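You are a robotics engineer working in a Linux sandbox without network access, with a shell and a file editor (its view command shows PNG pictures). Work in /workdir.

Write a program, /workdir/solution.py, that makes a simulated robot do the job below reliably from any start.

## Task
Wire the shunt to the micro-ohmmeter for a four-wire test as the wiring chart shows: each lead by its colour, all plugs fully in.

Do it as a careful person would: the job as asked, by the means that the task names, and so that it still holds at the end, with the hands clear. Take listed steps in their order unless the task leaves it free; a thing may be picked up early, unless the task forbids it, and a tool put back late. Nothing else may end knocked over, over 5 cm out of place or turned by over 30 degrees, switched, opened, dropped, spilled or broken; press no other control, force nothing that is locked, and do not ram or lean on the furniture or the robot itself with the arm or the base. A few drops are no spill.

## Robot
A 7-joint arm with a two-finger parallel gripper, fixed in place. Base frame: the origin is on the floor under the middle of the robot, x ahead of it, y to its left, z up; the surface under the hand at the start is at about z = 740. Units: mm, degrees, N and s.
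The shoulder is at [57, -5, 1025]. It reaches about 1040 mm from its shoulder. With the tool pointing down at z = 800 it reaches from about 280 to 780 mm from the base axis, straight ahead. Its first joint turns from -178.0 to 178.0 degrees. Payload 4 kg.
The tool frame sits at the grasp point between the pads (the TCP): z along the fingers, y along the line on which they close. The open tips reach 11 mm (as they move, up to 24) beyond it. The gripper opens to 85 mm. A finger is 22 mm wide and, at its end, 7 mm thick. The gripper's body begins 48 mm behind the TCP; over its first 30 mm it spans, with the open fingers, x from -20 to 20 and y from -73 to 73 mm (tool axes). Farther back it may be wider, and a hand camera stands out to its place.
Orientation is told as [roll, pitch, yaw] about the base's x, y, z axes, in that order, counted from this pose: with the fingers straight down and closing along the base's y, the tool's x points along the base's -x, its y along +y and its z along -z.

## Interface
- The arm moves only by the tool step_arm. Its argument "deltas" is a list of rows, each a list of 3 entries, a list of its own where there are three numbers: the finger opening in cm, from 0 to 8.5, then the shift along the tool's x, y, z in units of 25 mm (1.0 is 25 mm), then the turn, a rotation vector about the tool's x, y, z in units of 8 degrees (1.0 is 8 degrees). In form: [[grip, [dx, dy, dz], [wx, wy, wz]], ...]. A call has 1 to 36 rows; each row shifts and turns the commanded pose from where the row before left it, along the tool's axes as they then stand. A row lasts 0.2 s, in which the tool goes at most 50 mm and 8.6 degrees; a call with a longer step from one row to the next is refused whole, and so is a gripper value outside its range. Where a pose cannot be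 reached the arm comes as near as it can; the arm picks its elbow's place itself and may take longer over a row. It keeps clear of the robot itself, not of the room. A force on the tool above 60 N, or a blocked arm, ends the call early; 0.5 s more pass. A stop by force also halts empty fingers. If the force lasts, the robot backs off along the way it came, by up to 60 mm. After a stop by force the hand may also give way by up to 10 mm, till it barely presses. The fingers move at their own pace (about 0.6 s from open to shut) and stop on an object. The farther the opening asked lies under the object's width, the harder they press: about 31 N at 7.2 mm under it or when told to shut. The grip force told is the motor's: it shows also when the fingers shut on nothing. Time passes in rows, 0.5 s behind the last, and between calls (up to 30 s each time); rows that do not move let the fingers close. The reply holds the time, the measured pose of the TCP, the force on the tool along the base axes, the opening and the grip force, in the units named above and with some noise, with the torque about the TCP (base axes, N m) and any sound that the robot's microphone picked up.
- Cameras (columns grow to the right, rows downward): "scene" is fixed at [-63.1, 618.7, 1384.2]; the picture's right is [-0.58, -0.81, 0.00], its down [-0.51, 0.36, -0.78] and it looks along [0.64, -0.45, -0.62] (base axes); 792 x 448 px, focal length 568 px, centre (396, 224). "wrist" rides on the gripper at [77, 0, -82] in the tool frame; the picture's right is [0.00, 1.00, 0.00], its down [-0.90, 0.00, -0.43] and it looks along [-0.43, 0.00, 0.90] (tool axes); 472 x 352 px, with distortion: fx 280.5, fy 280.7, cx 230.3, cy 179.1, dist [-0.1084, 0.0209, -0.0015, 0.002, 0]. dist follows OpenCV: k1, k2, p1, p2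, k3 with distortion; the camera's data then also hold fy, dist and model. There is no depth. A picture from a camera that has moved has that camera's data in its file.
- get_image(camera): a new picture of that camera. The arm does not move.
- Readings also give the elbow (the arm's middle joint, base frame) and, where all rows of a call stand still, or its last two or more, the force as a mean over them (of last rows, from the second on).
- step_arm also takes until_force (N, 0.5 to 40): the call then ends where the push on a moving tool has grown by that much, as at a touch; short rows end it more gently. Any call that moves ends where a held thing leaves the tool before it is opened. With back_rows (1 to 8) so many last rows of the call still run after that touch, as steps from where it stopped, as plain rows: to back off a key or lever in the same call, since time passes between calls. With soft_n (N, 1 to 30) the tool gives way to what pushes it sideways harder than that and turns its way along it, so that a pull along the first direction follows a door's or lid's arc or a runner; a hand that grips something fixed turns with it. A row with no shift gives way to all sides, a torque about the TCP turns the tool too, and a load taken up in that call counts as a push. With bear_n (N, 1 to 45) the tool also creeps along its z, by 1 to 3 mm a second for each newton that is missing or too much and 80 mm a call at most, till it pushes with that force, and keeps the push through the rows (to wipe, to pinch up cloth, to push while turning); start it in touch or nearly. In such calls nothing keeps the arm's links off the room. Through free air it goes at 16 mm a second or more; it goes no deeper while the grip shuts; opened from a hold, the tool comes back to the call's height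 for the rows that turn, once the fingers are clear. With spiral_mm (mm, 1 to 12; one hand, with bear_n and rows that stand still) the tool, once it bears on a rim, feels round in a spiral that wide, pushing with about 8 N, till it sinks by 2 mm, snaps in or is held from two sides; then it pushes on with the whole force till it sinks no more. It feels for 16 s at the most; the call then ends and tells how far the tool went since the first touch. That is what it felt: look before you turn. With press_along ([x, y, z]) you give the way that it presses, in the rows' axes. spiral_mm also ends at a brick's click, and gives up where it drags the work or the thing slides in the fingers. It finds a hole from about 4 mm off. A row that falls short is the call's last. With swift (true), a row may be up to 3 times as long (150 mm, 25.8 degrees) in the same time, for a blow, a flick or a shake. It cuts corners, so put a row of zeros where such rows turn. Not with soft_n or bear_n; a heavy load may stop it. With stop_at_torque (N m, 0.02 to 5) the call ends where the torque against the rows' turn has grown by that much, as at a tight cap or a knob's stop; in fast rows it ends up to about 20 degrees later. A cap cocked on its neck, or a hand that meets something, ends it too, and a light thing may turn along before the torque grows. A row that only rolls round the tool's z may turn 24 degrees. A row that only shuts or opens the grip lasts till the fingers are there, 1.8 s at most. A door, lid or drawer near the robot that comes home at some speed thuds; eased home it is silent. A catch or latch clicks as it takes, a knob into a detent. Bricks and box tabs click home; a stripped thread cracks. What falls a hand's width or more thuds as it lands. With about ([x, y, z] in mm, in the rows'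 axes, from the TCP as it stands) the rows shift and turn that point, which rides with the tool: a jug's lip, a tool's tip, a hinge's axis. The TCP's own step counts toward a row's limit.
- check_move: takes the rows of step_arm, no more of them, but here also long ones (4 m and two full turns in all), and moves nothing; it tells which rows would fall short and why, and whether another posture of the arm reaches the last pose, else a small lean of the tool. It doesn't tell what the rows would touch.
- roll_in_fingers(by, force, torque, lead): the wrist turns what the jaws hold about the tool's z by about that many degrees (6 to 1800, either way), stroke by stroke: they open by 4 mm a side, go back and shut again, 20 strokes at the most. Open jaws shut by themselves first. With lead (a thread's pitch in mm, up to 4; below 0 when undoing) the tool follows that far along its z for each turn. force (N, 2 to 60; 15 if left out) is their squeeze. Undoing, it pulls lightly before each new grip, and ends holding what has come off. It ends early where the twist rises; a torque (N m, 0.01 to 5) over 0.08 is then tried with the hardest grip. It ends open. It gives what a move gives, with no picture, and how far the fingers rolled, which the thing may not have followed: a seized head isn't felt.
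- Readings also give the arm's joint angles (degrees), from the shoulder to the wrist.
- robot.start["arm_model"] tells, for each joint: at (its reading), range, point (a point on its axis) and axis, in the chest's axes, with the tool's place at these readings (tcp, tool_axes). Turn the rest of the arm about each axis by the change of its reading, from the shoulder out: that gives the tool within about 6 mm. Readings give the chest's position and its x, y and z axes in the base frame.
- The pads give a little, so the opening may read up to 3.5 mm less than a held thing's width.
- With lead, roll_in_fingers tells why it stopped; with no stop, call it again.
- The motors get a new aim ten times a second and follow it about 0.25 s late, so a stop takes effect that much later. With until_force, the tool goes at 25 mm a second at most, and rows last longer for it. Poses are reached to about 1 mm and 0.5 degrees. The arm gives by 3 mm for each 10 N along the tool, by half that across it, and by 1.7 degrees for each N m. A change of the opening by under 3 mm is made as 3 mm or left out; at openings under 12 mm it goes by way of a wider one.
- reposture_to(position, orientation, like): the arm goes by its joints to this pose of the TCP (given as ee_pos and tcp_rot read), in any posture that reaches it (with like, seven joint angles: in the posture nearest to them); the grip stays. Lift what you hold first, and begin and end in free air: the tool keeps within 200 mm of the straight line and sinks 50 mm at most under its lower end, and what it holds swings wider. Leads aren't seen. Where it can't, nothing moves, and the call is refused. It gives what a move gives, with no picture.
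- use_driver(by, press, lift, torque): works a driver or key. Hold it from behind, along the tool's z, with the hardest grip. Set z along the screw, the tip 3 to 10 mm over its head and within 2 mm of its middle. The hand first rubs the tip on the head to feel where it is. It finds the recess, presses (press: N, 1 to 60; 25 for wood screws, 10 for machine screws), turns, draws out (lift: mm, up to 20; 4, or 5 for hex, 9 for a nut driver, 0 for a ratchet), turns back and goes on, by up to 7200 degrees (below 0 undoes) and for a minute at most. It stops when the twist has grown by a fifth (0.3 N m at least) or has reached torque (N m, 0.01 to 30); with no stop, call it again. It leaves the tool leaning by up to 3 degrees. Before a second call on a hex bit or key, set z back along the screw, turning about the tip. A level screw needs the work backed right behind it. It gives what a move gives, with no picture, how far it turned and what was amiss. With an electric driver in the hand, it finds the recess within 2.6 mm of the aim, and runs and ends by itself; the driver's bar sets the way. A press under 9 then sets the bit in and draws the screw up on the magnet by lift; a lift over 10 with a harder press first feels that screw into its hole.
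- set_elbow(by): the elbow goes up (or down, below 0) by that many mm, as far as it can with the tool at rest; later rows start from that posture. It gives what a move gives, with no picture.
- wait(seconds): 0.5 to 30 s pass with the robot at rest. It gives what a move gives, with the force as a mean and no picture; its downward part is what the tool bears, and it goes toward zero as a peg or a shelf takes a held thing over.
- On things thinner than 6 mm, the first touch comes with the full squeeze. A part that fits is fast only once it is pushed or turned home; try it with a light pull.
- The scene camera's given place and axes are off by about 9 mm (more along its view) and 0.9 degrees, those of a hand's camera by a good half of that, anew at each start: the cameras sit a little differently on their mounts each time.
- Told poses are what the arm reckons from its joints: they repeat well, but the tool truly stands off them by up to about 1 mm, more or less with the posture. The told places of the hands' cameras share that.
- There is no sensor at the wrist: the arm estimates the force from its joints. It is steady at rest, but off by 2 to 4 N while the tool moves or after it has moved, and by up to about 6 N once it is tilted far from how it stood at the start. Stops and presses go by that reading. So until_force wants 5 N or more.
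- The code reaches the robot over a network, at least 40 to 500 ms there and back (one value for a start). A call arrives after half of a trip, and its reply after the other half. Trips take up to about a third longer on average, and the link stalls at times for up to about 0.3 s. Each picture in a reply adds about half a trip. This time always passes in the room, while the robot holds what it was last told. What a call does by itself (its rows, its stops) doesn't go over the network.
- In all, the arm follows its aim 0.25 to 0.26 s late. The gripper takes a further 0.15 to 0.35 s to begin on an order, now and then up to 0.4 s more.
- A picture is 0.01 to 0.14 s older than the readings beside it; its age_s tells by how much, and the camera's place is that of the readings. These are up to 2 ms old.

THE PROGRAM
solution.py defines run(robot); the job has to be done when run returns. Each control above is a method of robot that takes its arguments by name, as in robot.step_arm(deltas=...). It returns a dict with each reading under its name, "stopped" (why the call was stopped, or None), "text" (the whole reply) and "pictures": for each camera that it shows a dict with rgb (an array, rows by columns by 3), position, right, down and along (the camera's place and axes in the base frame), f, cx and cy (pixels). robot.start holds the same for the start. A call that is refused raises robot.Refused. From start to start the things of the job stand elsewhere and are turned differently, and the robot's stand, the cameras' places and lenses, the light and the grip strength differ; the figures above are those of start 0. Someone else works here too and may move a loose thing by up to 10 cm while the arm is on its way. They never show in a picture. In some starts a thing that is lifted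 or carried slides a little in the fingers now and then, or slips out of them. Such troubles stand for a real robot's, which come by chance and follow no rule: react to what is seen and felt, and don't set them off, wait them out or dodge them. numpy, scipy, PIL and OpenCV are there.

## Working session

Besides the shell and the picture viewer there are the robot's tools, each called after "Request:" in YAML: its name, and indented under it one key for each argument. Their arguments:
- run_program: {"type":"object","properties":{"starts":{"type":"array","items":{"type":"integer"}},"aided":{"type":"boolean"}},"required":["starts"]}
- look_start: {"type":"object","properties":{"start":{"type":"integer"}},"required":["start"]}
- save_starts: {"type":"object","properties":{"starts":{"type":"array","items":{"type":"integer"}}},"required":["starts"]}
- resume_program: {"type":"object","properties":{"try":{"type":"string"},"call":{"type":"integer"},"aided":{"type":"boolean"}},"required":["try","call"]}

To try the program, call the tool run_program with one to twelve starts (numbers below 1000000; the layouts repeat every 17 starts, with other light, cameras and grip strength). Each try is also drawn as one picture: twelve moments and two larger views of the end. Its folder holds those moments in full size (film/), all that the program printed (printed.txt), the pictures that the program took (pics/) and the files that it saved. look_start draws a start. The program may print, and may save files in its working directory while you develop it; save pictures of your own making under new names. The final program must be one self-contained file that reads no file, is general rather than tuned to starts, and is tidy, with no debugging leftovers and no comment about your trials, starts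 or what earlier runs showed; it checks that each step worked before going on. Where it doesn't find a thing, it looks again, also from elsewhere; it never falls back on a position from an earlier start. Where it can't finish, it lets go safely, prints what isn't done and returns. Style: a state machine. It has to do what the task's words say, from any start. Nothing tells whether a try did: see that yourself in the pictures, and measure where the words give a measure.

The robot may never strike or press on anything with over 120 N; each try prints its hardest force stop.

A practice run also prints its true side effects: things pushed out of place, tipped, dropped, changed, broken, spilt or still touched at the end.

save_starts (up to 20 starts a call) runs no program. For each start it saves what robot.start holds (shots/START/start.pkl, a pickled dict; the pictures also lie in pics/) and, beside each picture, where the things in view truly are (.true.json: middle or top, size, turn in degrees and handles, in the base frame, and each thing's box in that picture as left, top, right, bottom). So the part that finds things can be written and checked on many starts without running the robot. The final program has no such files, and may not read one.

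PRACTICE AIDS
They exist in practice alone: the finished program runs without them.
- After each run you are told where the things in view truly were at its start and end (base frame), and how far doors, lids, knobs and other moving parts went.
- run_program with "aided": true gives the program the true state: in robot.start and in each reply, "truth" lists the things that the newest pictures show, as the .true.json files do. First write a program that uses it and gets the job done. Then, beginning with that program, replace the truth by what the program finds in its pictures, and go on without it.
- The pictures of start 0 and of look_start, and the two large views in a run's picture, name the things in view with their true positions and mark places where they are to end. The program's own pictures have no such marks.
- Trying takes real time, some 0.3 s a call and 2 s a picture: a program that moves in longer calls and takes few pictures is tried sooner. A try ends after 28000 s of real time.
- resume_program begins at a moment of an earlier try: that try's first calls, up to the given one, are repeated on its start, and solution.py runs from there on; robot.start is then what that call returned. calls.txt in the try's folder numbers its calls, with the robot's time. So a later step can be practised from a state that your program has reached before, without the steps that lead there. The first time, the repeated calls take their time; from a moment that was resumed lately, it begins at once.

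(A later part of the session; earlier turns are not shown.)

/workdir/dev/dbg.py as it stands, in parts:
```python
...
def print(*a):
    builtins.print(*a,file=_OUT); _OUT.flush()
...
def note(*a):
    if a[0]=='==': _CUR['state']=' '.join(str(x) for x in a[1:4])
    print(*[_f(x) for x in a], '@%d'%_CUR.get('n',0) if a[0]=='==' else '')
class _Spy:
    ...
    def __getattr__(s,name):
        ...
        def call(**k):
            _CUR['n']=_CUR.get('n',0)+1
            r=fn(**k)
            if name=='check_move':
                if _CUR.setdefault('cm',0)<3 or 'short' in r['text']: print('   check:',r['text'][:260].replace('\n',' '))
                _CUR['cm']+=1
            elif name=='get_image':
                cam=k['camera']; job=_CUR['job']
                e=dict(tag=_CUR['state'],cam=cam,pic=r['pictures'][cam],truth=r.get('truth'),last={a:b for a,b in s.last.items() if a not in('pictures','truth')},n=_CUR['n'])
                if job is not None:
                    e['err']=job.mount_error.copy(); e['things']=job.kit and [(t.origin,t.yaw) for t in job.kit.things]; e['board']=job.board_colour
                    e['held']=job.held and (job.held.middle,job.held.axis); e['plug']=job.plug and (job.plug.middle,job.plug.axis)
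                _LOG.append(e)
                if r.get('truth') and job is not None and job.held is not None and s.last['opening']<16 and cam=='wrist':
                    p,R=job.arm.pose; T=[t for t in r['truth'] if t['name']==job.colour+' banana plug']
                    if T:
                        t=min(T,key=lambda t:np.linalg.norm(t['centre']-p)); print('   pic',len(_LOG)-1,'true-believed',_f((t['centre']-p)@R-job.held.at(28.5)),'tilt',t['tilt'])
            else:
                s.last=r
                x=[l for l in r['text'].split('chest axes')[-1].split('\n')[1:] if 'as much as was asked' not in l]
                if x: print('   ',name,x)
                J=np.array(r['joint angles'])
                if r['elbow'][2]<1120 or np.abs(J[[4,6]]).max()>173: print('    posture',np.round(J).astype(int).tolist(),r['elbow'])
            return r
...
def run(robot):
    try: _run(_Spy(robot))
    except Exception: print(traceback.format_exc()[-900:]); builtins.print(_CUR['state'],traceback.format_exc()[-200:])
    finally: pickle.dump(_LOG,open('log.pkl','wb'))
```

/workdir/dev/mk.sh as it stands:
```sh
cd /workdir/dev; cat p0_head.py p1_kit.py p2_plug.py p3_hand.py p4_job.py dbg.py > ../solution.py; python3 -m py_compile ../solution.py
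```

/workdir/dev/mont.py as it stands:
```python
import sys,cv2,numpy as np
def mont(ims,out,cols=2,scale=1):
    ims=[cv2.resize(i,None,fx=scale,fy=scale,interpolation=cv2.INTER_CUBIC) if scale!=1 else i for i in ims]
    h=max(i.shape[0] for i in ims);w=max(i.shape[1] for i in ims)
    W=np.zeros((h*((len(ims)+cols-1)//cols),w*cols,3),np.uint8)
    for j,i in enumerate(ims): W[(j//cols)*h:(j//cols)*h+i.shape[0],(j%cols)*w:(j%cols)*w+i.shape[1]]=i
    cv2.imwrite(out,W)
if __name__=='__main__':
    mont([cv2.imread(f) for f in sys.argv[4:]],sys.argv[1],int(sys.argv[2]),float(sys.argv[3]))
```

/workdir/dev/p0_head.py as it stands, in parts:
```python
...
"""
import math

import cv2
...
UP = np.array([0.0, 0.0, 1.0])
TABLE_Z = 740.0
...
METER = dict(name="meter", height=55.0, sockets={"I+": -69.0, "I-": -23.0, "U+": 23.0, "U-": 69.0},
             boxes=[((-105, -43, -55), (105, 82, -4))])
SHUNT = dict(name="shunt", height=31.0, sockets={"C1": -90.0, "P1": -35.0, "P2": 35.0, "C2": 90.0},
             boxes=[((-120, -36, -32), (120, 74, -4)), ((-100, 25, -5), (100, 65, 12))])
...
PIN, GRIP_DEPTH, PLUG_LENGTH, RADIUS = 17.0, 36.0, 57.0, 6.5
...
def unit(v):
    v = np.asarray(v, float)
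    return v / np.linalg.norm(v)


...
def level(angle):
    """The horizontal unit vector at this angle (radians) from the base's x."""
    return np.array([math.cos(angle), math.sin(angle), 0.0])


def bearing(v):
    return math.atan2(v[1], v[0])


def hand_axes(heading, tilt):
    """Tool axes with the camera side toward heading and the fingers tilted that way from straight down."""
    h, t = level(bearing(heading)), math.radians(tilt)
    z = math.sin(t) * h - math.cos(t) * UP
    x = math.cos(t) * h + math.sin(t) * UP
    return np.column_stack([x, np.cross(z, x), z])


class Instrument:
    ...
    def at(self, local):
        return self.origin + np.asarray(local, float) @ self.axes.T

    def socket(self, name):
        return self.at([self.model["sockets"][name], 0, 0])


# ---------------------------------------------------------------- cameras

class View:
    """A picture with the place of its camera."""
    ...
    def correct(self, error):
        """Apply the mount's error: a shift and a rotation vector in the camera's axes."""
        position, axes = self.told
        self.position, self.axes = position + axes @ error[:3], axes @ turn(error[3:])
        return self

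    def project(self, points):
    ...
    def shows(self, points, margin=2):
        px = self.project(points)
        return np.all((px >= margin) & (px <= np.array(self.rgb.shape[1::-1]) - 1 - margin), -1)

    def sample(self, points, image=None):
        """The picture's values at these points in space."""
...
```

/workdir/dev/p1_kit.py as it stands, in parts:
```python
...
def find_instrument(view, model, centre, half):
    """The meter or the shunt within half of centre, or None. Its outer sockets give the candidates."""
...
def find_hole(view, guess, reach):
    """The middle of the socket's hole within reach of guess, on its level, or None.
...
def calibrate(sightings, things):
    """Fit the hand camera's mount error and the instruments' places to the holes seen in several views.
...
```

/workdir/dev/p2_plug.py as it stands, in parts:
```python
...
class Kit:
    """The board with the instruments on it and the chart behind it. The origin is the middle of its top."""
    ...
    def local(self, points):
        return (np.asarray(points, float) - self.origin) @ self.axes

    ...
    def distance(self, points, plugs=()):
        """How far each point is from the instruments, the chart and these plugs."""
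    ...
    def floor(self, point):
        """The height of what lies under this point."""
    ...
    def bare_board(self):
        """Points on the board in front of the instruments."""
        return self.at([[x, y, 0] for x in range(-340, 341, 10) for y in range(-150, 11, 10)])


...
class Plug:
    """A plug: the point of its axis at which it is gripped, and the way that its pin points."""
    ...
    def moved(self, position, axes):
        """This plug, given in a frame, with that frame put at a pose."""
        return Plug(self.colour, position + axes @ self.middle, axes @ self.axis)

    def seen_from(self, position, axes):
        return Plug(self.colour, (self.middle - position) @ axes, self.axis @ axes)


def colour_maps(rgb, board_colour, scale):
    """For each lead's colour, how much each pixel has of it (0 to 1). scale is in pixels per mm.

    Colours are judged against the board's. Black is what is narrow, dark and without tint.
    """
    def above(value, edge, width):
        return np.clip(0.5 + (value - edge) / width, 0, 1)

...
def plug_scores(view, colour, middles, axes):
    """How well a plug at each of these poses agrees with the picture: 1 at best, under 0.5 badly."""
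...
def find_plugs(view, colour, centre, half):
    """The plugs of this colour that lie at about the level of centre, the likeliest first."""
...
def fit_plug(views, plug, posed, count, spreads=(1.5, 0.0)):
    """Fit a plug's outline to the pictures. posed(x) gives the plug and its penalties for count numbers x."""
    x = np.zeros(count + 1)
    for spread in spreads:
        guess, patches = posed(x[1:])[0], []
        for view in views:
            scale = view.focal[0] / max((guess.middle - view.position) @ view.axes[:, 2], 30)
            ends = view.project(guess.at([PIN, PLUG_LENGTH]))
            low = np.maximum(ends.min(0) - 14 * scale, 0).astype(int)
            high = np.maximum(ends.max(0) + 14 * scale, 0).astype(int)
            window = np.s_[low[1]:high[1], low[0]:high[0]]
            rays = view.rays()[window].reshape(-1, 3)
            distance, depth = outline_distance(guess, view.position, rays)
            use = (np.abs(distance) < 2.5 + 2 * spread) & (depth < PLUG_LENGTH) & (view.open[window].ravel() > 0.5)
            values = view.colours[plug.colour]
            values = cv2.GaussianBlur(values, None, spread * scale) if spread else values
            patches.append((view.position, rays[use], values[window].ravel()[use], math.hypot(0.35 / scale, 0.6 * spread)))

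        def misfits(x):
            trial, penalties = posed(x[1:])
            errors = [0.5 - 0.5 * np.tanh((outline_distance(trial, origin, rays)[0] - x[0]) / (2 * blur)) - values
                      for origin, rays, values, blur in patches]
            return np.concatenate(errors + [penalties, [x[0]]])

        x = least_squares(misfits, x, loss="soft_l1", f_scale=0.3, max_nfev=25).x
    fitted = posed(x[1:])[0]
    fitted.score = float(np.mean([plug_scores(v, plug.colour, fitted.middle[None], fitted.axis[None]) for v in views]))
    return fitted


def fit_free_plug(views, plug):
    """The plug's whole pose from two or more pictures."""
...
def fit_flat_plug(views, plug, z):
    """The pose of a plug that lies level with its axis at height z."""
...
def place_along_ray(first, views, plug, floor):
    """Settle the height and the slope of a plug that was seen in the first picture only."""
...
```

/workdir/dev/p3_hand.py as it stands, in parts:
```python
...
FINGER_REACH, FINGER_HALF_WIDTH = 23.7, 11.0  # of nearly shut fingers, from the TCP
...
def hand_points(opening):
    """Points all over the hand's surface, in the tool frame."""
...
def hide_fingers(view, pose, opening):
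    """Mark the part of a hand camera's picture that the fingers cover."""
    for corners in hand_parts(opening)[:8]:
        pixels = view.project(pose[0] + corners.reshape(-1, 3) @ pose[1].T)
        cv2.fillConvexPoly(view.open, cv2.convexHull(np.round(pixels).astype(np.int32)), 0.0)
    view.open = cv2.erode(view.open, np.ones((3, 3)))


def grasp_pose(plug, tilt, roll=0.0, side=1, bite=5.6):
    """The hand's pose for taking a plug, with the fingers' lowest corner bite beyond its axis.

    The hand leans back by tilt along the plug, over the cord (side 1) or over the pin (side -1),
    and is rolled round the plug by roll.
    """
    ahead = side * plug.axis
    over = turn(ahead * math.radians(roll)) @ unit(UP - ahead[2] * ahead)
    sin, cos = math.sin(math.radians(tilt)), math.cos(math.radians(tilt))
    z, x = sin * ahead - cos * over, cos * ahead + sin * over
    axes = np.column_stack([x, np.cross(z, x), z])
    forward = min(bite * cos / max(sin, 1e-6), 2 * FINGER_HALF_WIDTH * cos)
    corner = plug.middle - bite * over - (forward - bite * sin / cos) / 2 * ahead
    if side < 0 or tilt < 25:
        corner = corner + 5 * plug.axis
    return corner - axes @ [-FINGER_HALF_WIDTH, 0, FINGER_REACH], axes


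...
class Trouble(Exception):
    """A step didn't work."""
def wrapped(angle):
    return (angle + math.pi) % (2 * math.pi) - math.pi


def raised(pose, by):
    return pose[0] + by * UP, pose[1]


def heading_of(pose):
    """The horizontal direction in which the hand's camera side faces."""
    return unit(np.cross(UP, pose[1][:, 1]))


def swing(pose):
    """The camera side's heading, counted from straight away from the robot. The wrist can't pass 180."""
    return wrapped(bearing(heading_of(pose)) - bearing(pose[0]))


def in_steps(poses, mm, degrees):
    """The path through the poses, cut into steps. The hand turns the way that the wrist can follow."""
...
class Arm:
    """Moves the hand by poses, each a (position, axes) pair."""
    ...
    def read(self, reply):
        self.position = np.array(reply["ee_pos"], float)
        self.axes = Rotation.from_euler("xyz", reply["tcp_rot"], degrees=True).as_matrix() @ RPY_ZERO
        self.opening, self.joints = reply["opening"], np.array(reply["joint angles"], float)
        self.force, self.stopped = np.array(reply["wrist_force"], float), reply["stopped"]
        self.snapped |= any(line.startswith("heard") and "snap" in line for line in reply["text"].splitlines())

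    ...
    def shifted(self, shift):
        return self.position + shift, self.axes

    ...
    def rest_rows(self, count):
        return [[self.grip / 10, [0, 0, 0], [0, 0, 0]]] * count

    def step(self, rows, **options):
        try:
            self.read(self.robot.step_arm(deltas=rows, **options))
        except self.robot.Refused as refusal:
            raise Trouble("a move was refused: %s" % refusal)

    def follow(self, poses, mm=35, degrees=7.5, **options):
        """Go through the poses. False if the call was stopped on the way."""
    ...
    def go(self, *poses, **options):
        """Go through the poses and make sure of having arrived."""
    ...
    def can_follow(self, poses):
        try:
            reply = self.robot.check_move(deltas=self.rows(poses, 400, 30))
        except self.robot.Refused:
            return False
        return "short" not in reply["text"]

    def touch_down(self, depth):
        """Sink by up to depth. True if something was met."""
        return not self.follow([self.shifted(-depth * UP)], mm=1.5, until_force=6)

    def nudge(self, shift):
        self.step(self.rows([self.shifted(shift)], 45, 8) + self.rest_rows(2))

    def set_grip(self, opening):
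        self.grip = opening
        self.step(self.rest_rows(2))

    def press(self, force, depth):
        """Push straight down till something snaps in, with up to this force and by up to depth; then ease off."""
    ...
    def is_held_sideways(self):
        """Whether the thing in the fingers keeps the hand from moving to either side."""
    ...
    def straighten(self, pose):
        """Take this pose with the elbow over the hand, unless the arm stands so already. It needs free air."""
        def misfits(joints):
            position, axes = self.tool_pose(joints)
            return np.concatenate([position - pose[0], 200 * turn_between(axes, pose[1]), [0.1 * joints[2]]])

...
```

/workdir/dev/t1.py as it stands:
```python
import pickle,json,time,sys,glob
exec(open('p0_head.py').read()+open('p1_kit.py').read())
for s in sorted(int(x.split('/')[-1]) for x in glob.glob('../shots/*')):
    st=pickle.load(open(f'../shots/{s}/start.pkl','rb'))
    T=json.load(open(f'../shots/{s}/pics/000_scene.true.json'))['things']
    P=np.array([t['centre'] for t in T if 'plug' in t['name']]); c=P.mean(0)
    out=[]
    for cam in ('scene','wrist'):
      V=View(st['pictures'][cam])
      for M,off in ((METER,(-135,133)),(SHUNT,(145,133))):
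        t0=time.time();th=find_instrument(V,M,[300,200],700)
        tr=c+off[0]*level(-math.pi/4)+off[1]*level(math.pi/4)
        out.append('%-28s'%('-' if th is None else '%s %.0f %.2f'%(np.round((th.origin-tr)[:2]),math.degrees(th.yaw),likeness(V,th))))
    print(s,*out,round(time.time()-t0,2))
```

```bash
cd /workdir/dev; cat > p4_job.py <<'E'


# ---------------------------------------------------------------- the job

# The wiring chart, in the order of working.
CHART = [("black", "I-"), ("black", "C2"), ("yellow", "U+"), ("yellow", "P1"),
         ("blue", "P2"), ("blue", "U-"), ("red", "C1"), ("red", "I+")]

CAMERA_IN_TOOL, CAMERA_LOOKS = np.array([77.0, 0.0, -82.0]), unit([-0.43, 0.0, 0.9])
LEAN = 45.0              # the hand's tilt on taking a plug; it tilts as far the other way to push it in
OPEN = 24.0              # the fingers' opening round a plug
TRAVEL_Z = TABLE_Z + 210  # clear of all leads
MOST_SETBACKS = 8        # for one socket
MOST_STEPS = 600


def camera_pose(target, distance, heading, tilt):
    """The hand's pose in which its camera looks at target from that distance."""
    axes = hand_axes(heading, tilt)
    return target - axes @ (distance * CAMERA_LOOKS + CAMERA_IN_TOOL), axes


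def at_travel_height(pose):
    return raised(pose, max(0.0, TRAVEL_Z - pose[0][2]))


class Job:
    """A state machine: each state is a method that does one step, checks it and names the next state.

    A step that fails raises Trouble, which leads to the state recover.
    """

    def __init__(self, robot):
        self.robot, self.arm = robot, Arm(robot)
        self.hand = hand_points(OPEN)
        self.mount_error = np.zeros(6)
        self.kit = self.board_colour = None
        self.surveyed = False
        self.seated = {}
        self.setbacks = collections.Counter()
        self.colour = self.socket = None
        self.overview, self.views, self.lying, self.doubted = None, [], [], []
        self.plug, self.flat = None, True
        self.way = self.heading = self.place = self.held = None

    def run(self):
        state = "find_kit"
        for _ in range(MOST_STEPS):
            note("==", state, self.colour, self.socket)
            try:
                state = getattr(self, state)()
            except Trouble as trouble:
                print("%s: %s" % (state, trouble))
                self.setbacks[self.socket] += 1
                state = "recover" if state != "finish" and self.setbacks[self.socket] < 2 * MOST_SETBACKS else None
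            if state is None:
                break
        if self.arm.grip < OPEN:
            self.arm.set_grip(OPEN)
        missing = ["%s lead to %s" % pair for pair in CHART if pair[1] not in self.seated]
        print("Not done: " + ", ".join(missing) if missing else "All eight plugs are in.")

    # ---- looking

    def picture(self):
        view = View(self.robot.get_image(camera="wrist")["pictures"]["wrist"]).correct(self.mount_error)
        hide_fingers(view, self.arm.pose, self.arm.opening)
        if self.kit:
            points = self.kit.bare_board()
            points = points[view.shows(points) & (view.sample(points, view.open) > 0.5)]
            if len(points) > 100 and view.axes[2, 2] < -0.75:
                self.board_colour = np.percentile(view.sample(points), 60, axis=0)
            if self.board_colour is not None:
                scale = view.focal[0] / max(view.position[2] - self.kit.z, 120)
                view.colours = colour_maps(view.rgb, self.board_colour, scale)
        return view

    def route(self, pose):
        """The empty hand's way to a pose, over everything on the board."""
        return [at_travel_height(self.arm.pose), at_travel_height(pose), pose]

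    def look_down(self, target, distance):
        """A picture of target from as straight above as the arm can get."""
        arm = self.arm
        arm.grip = 85
        for tilt in (25.5, 12, 40, 0, -12):
            for heading in [self.kit.back, target] if self.kit else [target]:
                route = self.route(camera_pose(target, distance, heading, tilt))
                if arm.can_follow(route):
                    arm.go(*route)
                    if arm.position[2] > TRAVEL_Z + 40:
                        arm.straighten(arm.pose)
                    return self.picture()
        raise Trouble("the camera can't get over its target")

    def go_home(self):
        """Lift the hand high over the table, facing away from the robot, with the elbow up."""
        arm = self.arm
        arm.go(raised(arm.pose, max(10.0, TRAVEL_Z + 70 - arm.position[2])))
        ahead = level(bearing(arm.position))
        arm.straighten((450 * ahead + (TRAVEL_Z + 130) * UP, hand_axes(ahead, 10)))

    def withdraw(self):
        """Open the hand and take it back and up, feeling for a lead that has caught on it."""
        arm = self.arm
        arm.set_grip(max(arm.grip, OPEN))
        self.held = None
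        arm.follow([arm.shifted(-45 * arm.axes[:, 2])], mm=5, until_force=12)
        for aside in (-heading_of(arm.pose), arm.axes[:, 1], -arm.axes[:, 1], heading_of(arm.pose)):
            if arm.position[2] > TRAVEL_Z - 5 or arm.follow([at_travel_height(arm.pose)], mm=10, until_force=12):
                return
            note("snag", arm.position, arm.force)
            arm.follow([arm.shifted(-15 * UP), arm.shifted(60 * aside - 15 * UP)], mm=5, until_force=12)
        raise Trouble("the hand is caught")

    # ---- finding the kit

    def find_kit(self):
        """The fixed camera tells roughly where to look; failing that, the hand's camera sweeps the table."""
        self.go_home()
        self.kit = None
        scene = View(self.robot.get_image(camera="scene")["pictures"]["scene"])
        seen = [find_instrument(scene, model, self.arm.position, 750) for model in (SHUNT, METER)]
        sweep = [500 * level(angle) + TABLE_Z * UP for angle in np.radians([0, 40, -40, 80, -80])]
        for target in [thing.beside() for thing in seen if thing] + sweep:
            for _ in range(2):
                try:
                    view = self.look_down(target, 380)
                except Trouble:
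                    break
                things = [find_instrument(view, model, target, 450) for model in (METER, SHUNT)]
                if all(things) and abs(wrapped(things[0].yaw - things[1].yaw)) < 0.6:
                    self.kit = Kit(*things)
                    return "survey"
                if not any(things):
                    break
                target = (things[1] or things[0]).beside()
        raise Trouble("the meter and the shunt aren't in view")

    def survey(self):
        """Measure the sockets, and how the hand's camera sits on its mount, from several sides."""
        kit, sightings = self.kit, []
        right, back, things = kit.right, kit.back, kit.things
        meter, shunt = (thing.origin for thing in things)
        between = (meter + shunt) / 2
        for shot in [(meter, 170, back, 25), (meter + 30 * right, 190, right, -10), (between, 220, right - back / 2, -15),
                     (shunt, 200, right + back, 10), (shunt, 190, back, 40), (shunt - 20 * right, 200, -right, -10),
                     (between, 220, -right - back / 2, -15)]:
            if not self.arm.can_follow([camera_pose(*shot)]):
                continue
            self.arm.go(camera_pose(*shot))
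            view = self.picture()
            for index, thing in enumerate(things):
                for name in thing.model["sockets"]:
                    hole = find_hole(view, thing.socket(name), 12)
                    if hole is not None:
                        sightings.append((view, index, name, view.project(hole)))
            self.mount_error, things, misfits = calibrate(sightings, things)
        sightings = [sighting for sighting, misfit in zip(sightings, misfits) if misfit < 1.5] if sightings else []
        if min(sum(sighting[1] == index for sighting in sightings) for index in (0, 1)) < 6:
            raise Trouble("too few sockets were seen")
        self.mount_error, things, misfits = calibrate(sightings, things)
        self.kit, self.surveyed = Kit(*things), True
        note("survey", len(sightings), np.median(misfits), misfits.max(), self.mount_error[:3], self.kit.origin)
        return "choose"

    # ---- finding a plug

    def choose(self):
        """The next connection. One that keeps failing waits till the others are made."""
        todo = [pair for pair in CHART if pair[1] not in self.seated and self.setbacks[pair[1]] < MOST_SETBACKS]
        if not todo:
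            return "finish"
        self.colour, self.socket = min(todo, key=lambda pair: self.setbacks[pair[1]] >= MOST_SETBACKS / 2)
        return "find_plug"

    def loose_plugs(self, view, colour, height):
        kit = self.kit
        return [p for p in find_plugs(view, colour, kit.at([0, -40, height]), 450) if p.score > 0.55
                and kit.distance(np.linspace(p.middle, view.position, 60), self.seated.values()).min() > 2
                and not any(d.colour == colour and np.linalg.norm(d.middle - p.middle) < 12 for d in self.doubted)]

    def find_plug(self):
        kit = self.kit
        for spot in ([0, -85, 0], [-60, 40, 0], [-220, -50, 0], [220, -50, 0], [100, 40, 0]):
            try:
                view = self.overview = self.look_down(kit.at(spot), 380)
            except Trouble:
                continue
            self.lying = []
            for colour in view.colours:
                plugs = self.loose_plugs(view, colour, RADIUS)
                for height in (35, 60) if colour == self.colour else ():
                    plugs = plugs or self.loose_plugs(view, colour, height)
                self.lying += plugs[:2 - sum(p.colour == colour for p in self.seated.values())]
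            note("lying", [(p.colour[:3], kit.local(p.middle)[:2].round(), p.score) for p in self.lying])
            mine = [p for p in self.lying if p.colour == self.colour]
            mine.sort(key=lambda p: 0.01 * kit.local(p.middle)[1] - min(self.room([grasp_pose(p, LEAN)], p), 3))
            if mine:
                self.plug = mine[self.setbacks[self.socket] // 2 % len(mine)]
                return "measure_plug"
        self.doubted = []
        raise Trouble("no loose %s plug in view" % self.colour)

    def measure_plug(self):
        rough = self.plug
        aside = np.cross(UP, unit(rough.axis))
        self.views = [self.look_down(rough.middle - 25 * self.kit.back + side * 60 * aside, 260) for side in (-1, 1)]
        plug = self.settle(place_along_ray(self.overview, self.views, rough, self.kit.z))
        if plug.score < 0.5:
            self.doubted.append(rough)
            raise Trouble("no %s plug is where one seemed to be" % self.colour)
        self.lying = [plug if p is rough else p for p in self.lying]
        self.plug = plug
        return "plan"

    def settle(self, plug):
        """Fit the plug to the close pictures; one that is nearly level on what is under it lies flat."""
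        plug = fit_free_plug(self.views, plug)
        rest = self.kit.floor(plug.middle) + RADIUS
        self.flat = -4 < plug.middle[2] - rest < 1.8 and abs(plug.axis[2]) < 0.1
        note("free fit", plug.at(28.5), plug.axis @ self.kit.axes, plug.score, self.flat)
        return fit_flat_plug(self.views, plug, rest) if self.flat else plug

    # ---- planning

    def room(self, poses, plug):
        """How far the hand, at these poses, stays from everything but that plug."""
        others = [p for p in self.lying + list(self.seated.values()) if p is not plug]
        return min(self.kit.distance(position + self.hand @ axes.T, others).min() for position, axes in poses)

    def over_socket(self, held, heading, height):
        """The hand's pose that puts the held plug upright with its tip that high over the socket."""
        axes = hand_axes(heading, -math.degrees(math.atan2(held.axis[0], held.axis[2])))
        return self.kit.socket(self.socket) + height * UP - axes @ held.at(0), axes

    def carry_path(self, start, held, heading):
        """From where the plug lay to a pose over the socket, coming from the front."""
        over = self.over_socket(held, heading, 45)
        near_instruments = self.kit.local(start[0])[1] > 0
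        return [raised(start, 90 if near_instruments else 50), (over[0] - 70 * self.kit.back, over[1]), over]

    def plan(self):
        """Find a heading from which the plug, taken as it lies, can be pushed into its socket."""
        kit, plug = self.kit, self.plug
        self.way = (LEAN, 0, 1)
        grasp = grasp_pose(plug, *self.way)
        note("room", self.room([grasp], plug), math.degrees(swing(grasp)))
        if self.room([grasp], plug) > 2:
            held = plug.seen_from(*grasp)
            angles = np.roll([45, 35, 55, 25, 65], -self.setbacks[self.socket]).tolist() + [-45, -35, -55]
            for angle in np.radians(angles) * (-1 if swing(grasp) > 0 else 1):
                self.heading = math.sin(angle) * kit.right - math.cos(angle) * kit.back
                seated = self.over_socket(held, self.heading, -PIN)
                path = self.route(grasp) + self.carry_path(grasp, held, self.heading) + [seated]
                if self.room([seated], plug) > 3 and self.arm.can_follow(path):
                    return "take"
        return "plan_shift"

    def plan_shift(self):
        """The plug can't be taken as it must be held: plan to lay it elsewhere first."""
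        kit, plug = self.kit, self.plug
        ways = [(tilt, roll, side) for roll in (0, 8, -8, 14, -14) for tilt in (45, 30, 0) for side in (1, -1)]
        ways = [way for way in ways if self.room([grasp_pose(plug, *way)], plug) > 2]
        places = [Plug(plug.colour, kit.at([x, y, RADIUS]), side * kit.right)
                  for x in range(-160, 161, 10) for y in range(-130, -9, 10) for side in (1, -1)]
        places.sort(key=lambda p: np.linalg.norm(p.at(PLUG_LENGTH + 60) - plug.at(PLUG_LENGTH + 60))
                    + np.linalg.norm(p.middle - plug.middle))
        clutter = sum(values for colour, values in self.overview.colours.items() if colour != plug.colour)
        for place in places[:400] if ways else ():
            area = place.at(np.arange(0, 60, 2))[:, None] + np.arange(-22, 23, 2)[:, None] * kit.back
            if self.overview.sample(area, clutter).mean() > 0.02 or self.room([grasp_pose(place, LEAN)], plug) < 8:
                continue
            for way in ways:
                here, there = grasp_pose(plug, *way), grasp_pose(place, *way)
                if self.room([there], plug) > 3 and self.arm.can_follow(self.route(here) + [raised(there, 20)]):
                    self.way, self.place, self.heading = way, there, None
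                    note("shift", way, kit.local(place.middle), place.axis @ kit.axes)
                    return "take"
        raise Trouble("no way to take the %s plug" % plug.colour)

    # ---- moving a plug

    def holds_plug(self):
        return self.arm.grip == 0 and 2 * RADIUS - 3.5 < self.arm.opening < 2 * RADIUS + 2

    def take(self):
        arm = self.arm
        arm.grip = OPEN
        arm.go(*self.route(raised(grasp_pose(self.plug, *self.way), 35)))
        self.views.append(self.picture())
        note("still", self.plug.agreement(self.views[-1]))
        if self.plug.agreement(self.views[-1]) < 0.3:
            raise Trouble("the plug is no longer where it lay")
        plug = self.settle(self.plug)
        grasp = grasp_pose(plug, *self.way)
        if not arm.follow([raised(grasp, 8)], mm=5, until_force=10):
            raise Trouble("something is in the hand's way")
        touched = not arm.follow([raised(grasp, -6 if self.flat else 0)], mm=1.5, until_force=6)
        note("touch", arm.position - grasp[0], touched)
        if touched:
            arm.nudge(0.9 * UP)
        arm.set_grip(0)
        held = plug.seen_from(*arm.pose)
        self.held = Plug(plug.colour, held.middle * [1, 0, 1], held.axis * [1, 0, 1])
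        note("held", arm.opening, self.held.at(0), self.held.moved(*arm.pose).agreement(self.picture()))
        if not self.holds_plug():
            raise Trouble("the fingers didn't close on the plug alone")
        if self.heading is None:
            return "lay_down"
        self.place = arm.pose
        return "carry"

    def lay_down(self):
        arm = self.arm
        low = max(arm.position[2], self.place[0][2])
        for lift in (18, 45, 80):
            path = [raised(pose, low + lift - pose[0][2]) for pose in (arm.pose, self.place)]
            if self.room(in_steps(path, 15, 10), self.plug) > 2:
                break
        arm.go(*path, mm=12, degrees=6)
        arm.follow([raised(self.place, 8)], mm=5, until_force=10)
        if arm.touch_down(14):
            arm.nudge(0.9 * UP)
        self.picture()
        self.withdraw()
        self.doubted = []
        return "choose"

    def carry(self):
        arm = self.arm
        arm.go(*self.carry_path(arm.pose, self.held, self.heading), mm=20, degrees=6)
        view = self.picture()
        if not self.holds_plug():
            raise Trouble("the plug has slipped out")
        socket = self.kit.socket(self.socket)
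        hole = find_hole(view, socket, 5)
        note("over", self.held.moved(*arm.pose).agreement(view), None if hole is None else (hole - socket) @ hand_axes(self.heading, 0))
        return "enter"

    # ---- pushing it in

    def tip_height(self):
        return (self.held.moved(*self.arm.pose).at(0) - self.kit.socket(self.socket))[2]

    def enter(self):
        """Lower the pin into the hole; where it lands on the rim, feel round for the hole."""
        arm = self.arm
        near = self.over_socket(self.held, self.heading, 6)
        arm.go(near, mm=15)
        arm.go(near)
        note("near", self.held.moved(*arm.pose).agreement(self.picture()))
        arm.snapped = False
        arm.touch_down(22)
        note("entry", self.tip_height(), arm.force, arm.snapped)
        if self.tip_height() > -3:
            arm.step(arm.rest_rows(10), bear_n=18, spiral_mm=5, press_along=(-UP @ arm.axes).tolist())
            note("spiral", self.tip_height(), arm.force, arm.stopped, arm.snapped)
            if not arm.stopped or self.tip_height() > -3:
                raise Trouble("the pin didn't find the hole of " + self.socket)
        return "push"

    def push(self):
        arm = self.arm
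        arm.press(force=30, depth=self.tip_height() + PIN + 4)
        note("push", self.tip_height(), arm.force, arm.snapped)
        self.picture()
        if arm.snapped:
            return "release"
        if not (self.holds_plug() and arm.is_held_sideways()):
            raise Trouble("the pin isn't in " + self.socket)
        return "press_home"

    def press_home(self):
        """The barrel slides in the fingers before it is home, so bear on its shoulder from straight above."""
        arm = self.arm
        arm.set_grip(OPEN)
        self.held = None
        axes = hand_axes(heading_of(arm.pose), 0)
        arm.go(arm.shifted(12 * UP), (self.kit.socket(self.socket) + (44 + FINGER_REACH) * UP, axes), mm=10, degrees=6)
        arm.set_grip(9)
        if not arm.touch_down(26):
            raise Trouble("no plug stands in " + self.socket)
        arm.set_grip(0)
        note("shoulder", arm.position[2] - FINGER_REACH - self.kit.socket(self.socket)[2], arm.opening)
        arm.press(force=45, depth=PIN)
        note("pressed", arm.position[2] - FINGER_REACH - self.kit.socket(self.socket)[2], arm.opening, arm.snapped)
        self.picture()
        if not arm.snapped:
            raise Trouble("the plug didn't snap into " + self.socket)
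        return "release"

    def release(self):
        self.seated[self.socket] = Plug(self.colour, self.kit.socket(self.socket) + (GRIP_DEPTH - PIN) * UP, -UP)
        self.withdraw()
        self.doubted = []
        return "choose"

    # ---- ending

    def recover(self):
        """Put down what the hand holds and begin the connection again."""
        if self.held and self.holds_plug() and self.setbacks[self.socket] <= MOST_SETBACKS + 2:
            return "lay_down"
        self.withdraw()
        self.go_home()
        if self.surveyed:
            return "choose"
        return "find_kit" if self.setbacks[None] < 3 else "finish"

    def finish(self):
        kit = self.kit
        for thing in kit.things:
            for side in (-1, 1):
                pose = camera_pose(thing.origin, 220, kit.back + 0.5 * side * kit.right, 65)
                if self.arm.can_follow(self.route(pose)):
                    self.arm.grip = 85
                    self.arm.go(*self.route(pose))
                    view = self.picture()
                    note("inspect", [(name, plug.agreement(view)) for name, plug in self.seated.items() if name in thing.model["sockets"]])
        self.look_down(kit.at([0, -20, 0]), 380)
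        return None


def run(robot):
    Job(robot).run()
E
python3 - <<'E'
s=open('p0_head.py').read()
s=s.replace("import math\n","import collections\nimport math\n")
s=s.replace('''        return self.at([self.model["sockets"][name], 0, 0])
''','''        return self.at([self.model["sockets"][name], 0, 0])

    def beside(self):
        """A point half way to where the other instrument should stand."""
        return self.at([140 if self.model is METER else -140, -30, 0])
''')
open('p0_head.py','w').write(s)
s=open('p2_plug.py').read()
s=s.replace('''self.axis @ axes)


def colour_maps''','''self.axis @ axes)

    def agreement(self, view):
        return float(plug_scores(view, self.colour, self.middle[None], self.axis[None])[0])


def colour_maps''')
s=s.replace("float(np.mean([plug_scores(v, plug.colour, fitted.middle[None], fitted.axis[None]) for v in views]))","np.mean([fitted.agreement(view) for view in views])")
open('p2_plug.py','w').write(s)
s=open('p3_hand.py').read()
s=s.replace('''def grasp_pose(plug, tilt, roll=0.0, side=1, bite=5.6):
    """The hand's pose for taking a plug, with the fingers' lowest corner bite beyond its axis.
''','''def grasp_pose(plug, tilt, roll=0.0, side=1):
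    """The hand's pose for taking a plug, with the fingers' lowest corner just clear of what it lies on.
''').replace('''    ahead = side * plug.axis
''','''    ahead, bite = side * plug.axis, 5.6 - 0.25 * abs(roll)
''')
open('p3_hand.py','w').write(s)
s=open('dbg.py').read()
s=s.replace("if _CUR.setdefault('cm',0)<3 or 'short' in r['text']: print('   check:',r['text'][:260].replace('\\n',' '))\n                _CUR['cm']+=1","if 'short' in r['text']: print('   check:',r['text'][:160].replace('\\n',' '))")
s=s.replace("    finally: pickle","    finally:\n        j=_CUR['job']; builtins.print(len(j.seated),dict(j.setbacks)); pickle")
s=s.replace("if r['elbow'][2]<1120 or","if r['elbow'][2]<1060 or")
open('dbg.py','w').write(s)
E
sh mk.sh; python3 t1.py | cut -c1-130
```

```text
0 [ 7. -5.] -44 0.34           [24. -7.] -46 0.26           -                            [-6. -1.] -45 0.61           0.15
1 [  8. -14.] -46 0.35         [ 6. -5.] -46 0.60           [-2. -2.] -46 0.34           [1. 2.] -46 0.50             0.14
2 [-30. -10.] -44 0.35         [-21.   1.] -44 0.65         -                            -                            0.16
3 [-18. -20.] -46 0.34         [-12. -22.] -48 0.37         [ 210. -201.] -47 0.21       [-4. -2.] -48 0.42           0.14
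4 [-24.   4.] -44 0.17         [-17.  10.] -44 0.86         -                            -                            0.17
5 -                            [-4. 25.] -46 0.62           [-7. -0.] -46 0.34           [-19.  -2.] -55 0.18         0.15
6 [-19.  -9.] -46 0.34         [-22.  -3.] -45 0.51         -                            -                            0.16
7 [-10.  -5.] -45 0.34         [-8. -2.] -45 0.52           [-6. -6.] -45 0.34           [-5. -1.] -46 0.50           0.14
8 [-4.  8.] -47 0.35           [-2.  7.] -44 0.29           -                            -                            0.12
9 [-14.  -9.] -46 0.34         [-16.  -3.] -45 0.53         [-7. -2.] -47 0.34           [-1.  2.] -46 0.55           0.14
10 [26. -1.] -47 0.34           [20. -1.] -48 0.53           [-14.  -4.] -46 0.32         [-14.   3.] -47 0.54         0.14
11 [-12. -23.] -43 0.34         [ -4. -10.] -44 0.62         -                            [-10. -12.] -51 0.12         0.14
12 [ -3. -16.] -45 0.35         [ -2. -12.] -48 0.53         [ 207. -198.] -46 0.14       [-6.  2.] -45 0.57           0.13
13 [ 13. -15.] -44 0.34         -                            [-11.  -5.] -45 0.34         [-7.  1.] -46 0.64           0.13
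14 [-12. -21.] -46 0.34         [-12. -17.] -44 0.71         -                            -                            0.14
15 [-18. -13.] -45 0.33         [-14. -10.] -46 0.61         -                            [  6. -10.] -45 0.60         0.16
16 [-19.  17.] -44 0.34         [-9. 27.] -45 0.55           [ -2. -11.] -44 0.35         [-7. -0.] -33 0.31           0.11
```

Request:
run_program:
  starts: [2,1]
  aided: true

```text
start 2: the program ran to its end; ended at 835 s after 498 calls; force stops 0; side effects: none; picture: runs/013_start2/film.png
truly, at the start (base frame, mm): red test lead middle [485.0, 123.0, 750.0]; red banana plug middle [354.0, 224.0, 754.0], turned 45.0 degrees; red banana plug middle [383.0, 253.0, 754.0], turned -135.0 degrees; black test lead middle [236.0, 484.0, 750.0]; black banana plug middle [338.0, 354.0, 754.0], turned -135.0 degrees; black banana plug middle [366.0, 382.0, 754.0], turned 46.0 degrees; yellow test lead middle [180.0, 428.0, 750.0]; yellow banana plug middle [281.0, 297.0, 754.0], turned -140.0 degrees; yellow banana plug middle [310.0, 326.0, 754.0], turned -136.0 degrees; blue test lead middle [541.0, 179.0, 750.0]; blue banana plug middle [411.0, 281.0, 754.0], turned -135.0 degrees; blue banana plug middle [439.0, 309.0, 754.0], turned -136.0 degrees; mounted shunt middle [571.0, 309.0, 770.0], turned -45.0 degrees
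truly, at the end (base frame, mm): red test lead middle [384.0, 400.0, 810.0]; red banana plug middle [493.0, 359.0, 791.0], turned -16.0 degrees; red banana plug middle [308.0, 540.0, 815.0], turned -63.0 degrees; black test lead middle [464.0, 392.0, 819.0]; black banana plug middle [340.0, 507.0, 815.0], turned -91.0 degrees; black banana plug middle [620.0, 232.0, 791.0], turned -88.0 degrees; yellow test lead middle [411.0, 410.0, 817.0]; yellow banana plug middle [373.0, 475.0, 814.0], turned -85.0 degrees; yellow banana plug middle [532.0, 320.0, 791.0], turned -81.0 degrees; blue test lead middle [494.0, 324.0, 808.0]; blue banana plug middle [582.0, 270.0, 790.0], turned 6.0 degrees; blue banana plug middle [406.0, 442.0, 815.0], turned 17.0 degrees; shunt kit board middle [406.0, 349.0, 744.0], turned -45.0 degrees; micro-ohmmeter middle [373.0, 507.0, 775.0], turned -45.0 degrees; mounted shunt middle [571.0, 309.0, 770.0], turned -45.0 degrees; wiring chart middle [626.0, 520.0, 873.0], turned -45.0 degrees
7 {'C1': 8}

start 1: the program ran to its end; ended at 989 s after 520 calls; force stops 0; side effects: none; picture: runs/013_start1/film.png
truly, at the start (base frame, mm): red test lead middle [463.0, 74.0, 750.0]; red banana plug middle [334.0, 177.0, 754.0], turned 45.0 degrees; red banana plug middle [363.0, 205.0, 754.0], turned -136.0 degrees; black test lead middle [219.0, 438.0, 750.0]; black banana plug middle [319.0, 307.0, 754.0], turned -136.0 degrees; black banana plug middle [348.0, 335.0, 754.0], turned 45.0 degrees; yellow test lead middle [162.0, 382.0, 750.0]; yellow banana plug middle [262.0, 251.0, 754.0], turned -141.0 degrees; yellow banana plug middle [291.0, 279.0, 754.0], turned -136.0 degrees; blue test lead middle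 [521.0, 130.0, 750.0]; blue banana plug middle [392.0, 233.0, 754.0], turned -136.0 degrees; blue banana plug middle [420.0, 261.0, 754.0], turned -136.0 degrees; micro-ohmmeter middle [356.0, 460.0, 775.0], turned -46.0 degrees; shunt kit board middle [388.0, 302.0, 744.0], turned -46.0 degrees
truly, at the end (base frame, mm): red test lead middle [373.0, 353.0, 809.0]; red banana plug middle [475.0, 310.0, 791.0], turned -21.0 degrees; red banana plug middle [292.0, 493.0, 814.0], turned -7.0 degrees; black test lead middle [447.0, 343.0, 820.0]; black banana plug middle [324.0, 460.0, 815.0], turned -83.0 degrees; black banana plug middle [601.0, 181.0, 791.0], turned -76.0 degrees; yellow test lead middle [393.0, 362.0, 816.0]; yellow banana plug middle [356.0, 427.0, 815.0], turned -82.0 degrees; yellow banana plug middle [514.0, 271.0, 791.0], turned -77.0 degrees; blue test lead middle [478.0, 274.0, 807.0]; blue banana plug middle [563.0, 221.0, 791.0], turned 12.0 degrees; blue banana plug middle [388.0, 394.0, 815.0], turned 25.0 degrees; shunt kit board middle [388.0, 302.0, 744.0], turned -46.0 degrees; micro-ohmmeter middle [356.0, 460.0, 775.0], turned -46.0 degrees; mounted shunt middle [552.0, 260.0, 770.0], turned -46.0 degrees; wiring chart middle [591.0, 485.0, 873.0], turned -45.0 degrees
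7 {'C1': 8}
```

```bash
cd /workdir/runs; for s in 2 1; do echo "--- $s"; awk '/== carry red C1/{f=1} f' 013_start$s/trace.txt | head -n 34 | cut -c1-200; done; grep -h "^entry\|^push\|^spiral\|^shoulder\|^pressed\|^sideways" 013_start2/trace.txt | cut -c1-100
```

```text
--- 2
== carry red C1 @281
   pic 68 true-believed [0.22, 0.33, 0.9] tilt 1
over 0.78 [0.01, 0.2, 0.0] 
== enter red C1 @283
   pic 69 true-believed [0.29, 0.82, -0.02] tilt 1
near 0.76 
entry -5.55 [0.7, 1.0, 1.7] False 
== push red C1 @287
push -21.95 [3.2, 0.2, 5.1] False 
   pic 70 true-believed [-5.87, -0.27, -5.41] tilt 1
sideways 0.9 
== press_home red C1 @301
shoulder 34.92 7.9 
pressed 33.42 8.8 False 
press_home: the plug didn't snap into C1
== recover red C1 @320
== choose red C1 @325
== find_plug red C1 @325
lying [['red', [57.0, -83.0], 0.99]] 
== measure_plug red C1 @328
free fit [379.79, 250.58, 754.0] [-0.82, -0.58, -0.01] 1.0 True 
== plan red C1 @334
room 38.53 138.2 
== take red C1 @335
still 1.0 
free fit [379.95, 250.73, 753.57] [-0.82, -0.58, -0.04] 1.0 True 
touch [-0.07, 0.06, -1.11] True 
   pic 76 true-believed [-0.78, 0.73, 0.6] tilt 90
held 12.8 [18.64, 0.0, 45.15] 0.76 
== carry red C1 @342
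   pic 77 true-believed [-0.6, 0.2, 0.17] tilt 1
over 0.77 None 
== enter red C1 @344
    step_arm ['heard: snap']
--- 1
== carry red C1 @284
   pic 68 true-believed [0.27, -0.31, 0.81] tilt 1
over 0.75 [0.01, -0.09, 0.0] 
== enter red C1 @286
   pic 69 true-believed [-0.46, 0.21, 1.17] tilt 1
near 0.73 
entry -5.32 [0.6, 1.3, -1.7] False 
== push red C1 @290
push -24.15 [4.1, -0.5, -1.8] False 
   pic 70 true-believed [-7.67, -0.2, -7.37] tilt 0
sideways 0.7 
== press_home red C1 @305
shoulder 35.49 7.9 
pressed 34.29 7.9 False 
press_home: the plug didn't snap into C1
== recover red C1 @323
== choose red C1 @328
== find_plug red C1 @328
lying [['red', [59.0, -85.0], 1.0]] 
== measure_plug red C1 @331
   check: would fall short: row 3 (row 3: joint 4 at its end (1 is at the shoulder); short by 20.0 mm and 0.0 degrees; no clear posture reaches the last pose from here; i
   check: would fall short: row 3 (row 3: joint 4 at its end (1 is at the shoulder); short by 31.0 mm and 0.0 degrees; no clear posture reaches the last pose from here; i
free fit [360.48, 201.13, 754.52] [-0.79, -0.62, -0.02] 1.0 True 
== plan red C1 @339
room 37.65 144.68 
== take red C1 @340
still 0.99 
free fit [360.35, 201.27, 754.85] [-0.79, -0.62, -0.03] 1.0 True 
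touch [0.46, 0.46, -0.75] True 
   pic 76 true-believed [0.52, -0.83, 1.25] tilt 90
held 12.8 [18.29, 0.0, 45.79] 0.74 
== carry red C1 @347
   pic 77 true-believed [0.73, -0.53, 1.14] tilt 3
over 0.73 [-2.05, -6.32, 0.0] 
entry -4.13 [4.4, 1.1, 1.7] False 
push -17.39 [4.4, 1.6, 2.6] True 
entry -10.79 [3.5, 1.7, 6.9] False 
push -16.75 [2.2, 1.4, 9.6] True 
entry -4.46 [2.0, 0.0, 3.0] False 
push -17.4 [3.6, 0.2, 4.3] True 
entry -11.46 [4.4, 0.2, 2.0] False 
push -17.13 [3.5, 1.7, 1.5] True 
entry -11.56 [1.2, -0.6, 2.0] False 
push -17.23 [3.6, -0.4, 1.7] True 
entry -11.61 [1.2, -0.2, 7.8] False 
push -17.44 [2.4, 1.6, 7.2] True 
entry -5.55 [0.7, 1.0, 1.7] False 
push -21.95 [3.2, 0.2, 5.1] False 
sideways 0.9 
shoulder 34.92 7.9 
pressed 33.42 8.8 False 
entry -11.6 [1.2, 1.6, 2.7] False 
push -18.2 [3.7, 2.5, 2.0] True 
```

```bash
cd /workdir/dev; python3 - <<'E'
import pickle,cv2,numpy as np
from mont import mont
ims=[]
for run in ('013_start2','013_start1'):
    L=pickle.load(open(f'/workdir/runs/{run}/log.pkl','rb'))
    for i in (69,70,71):
        im=L[i]['pic']['rgb'][...,::-1].copy(); cv2.putText(im,f"{run} {i} {L[i]['tag']}",(3,14),0,.5,(255,0,255),1); ims.append(im)
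    for i in range(69,82): print(run,i,L[i]['tag'],[(t['centre'],t['tilt']) for t in L[i]['truth'] if t['name']=='red banana plug' and t['centre'][2]>770])
mont(ims,'/workdir/pics/a.png',3,1.0)
E
```

```text
013_start2 69 enter red C1 [([492.0, 359.0, 814.0], 1)]
013_start2 70 push red C1 [([493.0, 358.0, 794.0], 1)]
013_start2 71 press_home red C1 [([493.0, 359.0, 794.0], 1)]
013_start2 72 find_plug red C1 [([493.0, 359.0, 794.0], 1)]
013_start2 73 measure_plug red C1 [([493.0, 359.0, 794.0], 1)]
013_start2 74 measure_plug red C1 [([493.0, 359.0, 794.0], 1)]
013_start2 75 take red C1 [([493.0, 359.0, 794.0], 1)]
013_start2 76 take red C1 [([493.0, 359.0, 794.0], 1)]
013_start2 77 carry red C1 [([493.0, 359.0, 794.0], 1), ([492.0, 358.0, 853.0], 1)]
013_start2 78 lay_down red C1 [([493.0, 359.0, 791.0], 0)]
013_start2 79 find_plug red C1 [([493.0, 359.0, 791.0], 0)]
013_start2 80 measure_plug red C1 [([493.0, 359.0, 791.0], 0)]
013_start2 81 measure_plug red C1 [([493.0, 359.0, 791.0], 0)]
013_start1 69 enter red C1 [([476.0, 311.0, 813.0], 1)]
013_start1 70 push red C1 [([475.0, 310.0, 794.0], 0)]
013_start1 71 press_home red C1 [([475.0, 311.0, 794.0], 2)]
013_start1 72 find_plug red C1 [([475.0, 310.0, 794.0], 1)]
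013_start1 73 measure_plug red C1 [([475.0, 310.0, 794.0], 1)]
013_start1 74 measure_plug red C1 [([475.0, 310.0, 794.0], 1)]
013_start1 75 take red C1 [([475.0, 310.0, 794.0], 1)]
013_start1 76 take red C1 [([475.0, 310.0, 794.0], 1)]
013_start1 77 carry red C1 [([475.0, 311.0, 794.0], 1), ([476.0, 310.0, 851.0], 3)]
013_start1 78 lay_down red C1 [([475.0, 310.0, 791.0], 1)]
013_start1 79 find_plug red C1 [([475.0, 310.0, 791.0], 1)]
013_start1 80 measure_plug red C1 [([475.0, 310.0, 791.0], 1)]
013_start1 81 measure_plug red C1 [([475.0, 310.0, 791.0], 1)]
```

View /workdir/pics/a.png

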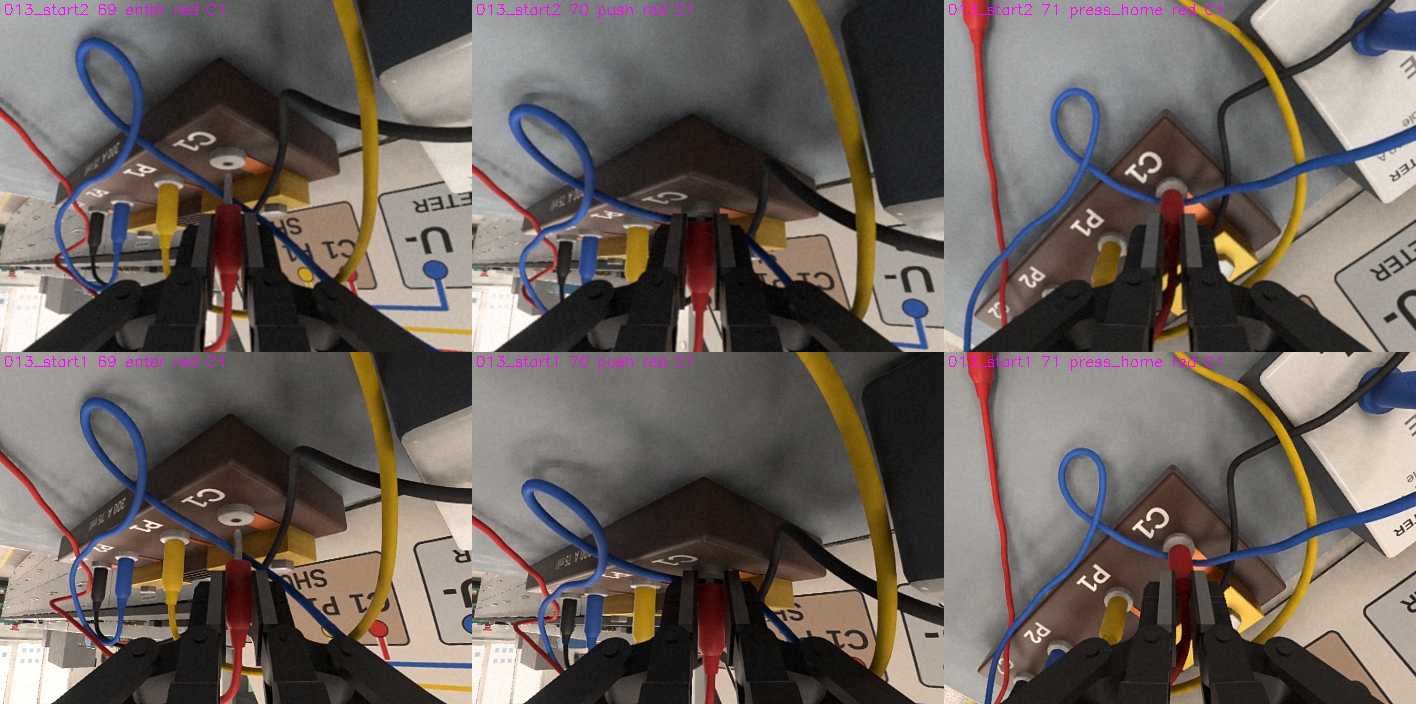

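```bash
cd /workdir/dev; python3 - <<'E'
import pickle,cv2,numpy as np
from mont import mont
exec(open('p0_head.py').read())
ims=[]
for run,S in (('013_start2',[492.7,358.6,781]),('013_start1',[475.3,310.3,781])):
    L=pickle.load(open(f'/workdir/runs/{run}/log.pkl','rb'))
    for i in (70,71,77):
        V=View(L[i]['pic']).correct(L[i]['err']); x,y=V.project(np.array(S)).astype(int)
        im=np.pad(L[i]['pic']['rgb'][...,::-1],((50,50),(50,50),(0,0)))[y+10:y+90,x:x+100]; im=(255*(im/255.)**.7).astype(np.uint8); ims.append(im)
mont(ims,'/workdir/pics/a.png',3,4.5)
E
awk '/== enter red C1 @344/{f=1} f' ../runs/013_start2/trace.txt | head -n 8 | cut -c1-200; awk '/== enter red C1/{n++} n==2' ../runs/013_start1/trace.txt | head -n 8 | cut -c1-200
```

```text
== enter red C1 @344
    step_arm ['heard: snap']
enter: the hand didn't get to its place
== recover red C1 @346
== lay_down red C1 @346
   pic 78 true-believed [-3.44, -0.0, -8.82] tilt 101
== choose red C1 @355
== find_plug red C1 @355
== enter red C1 @349
    step_arm ['heard: snap']
enter: the hand didn't get to its place
== recover red C1 @351
== lay_down red C1 @351
   pic 78 true-believed [-6.64, -0.6, -15.48] tilt 89
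== choose red C1 @360
== find_plug red C1 @360
```

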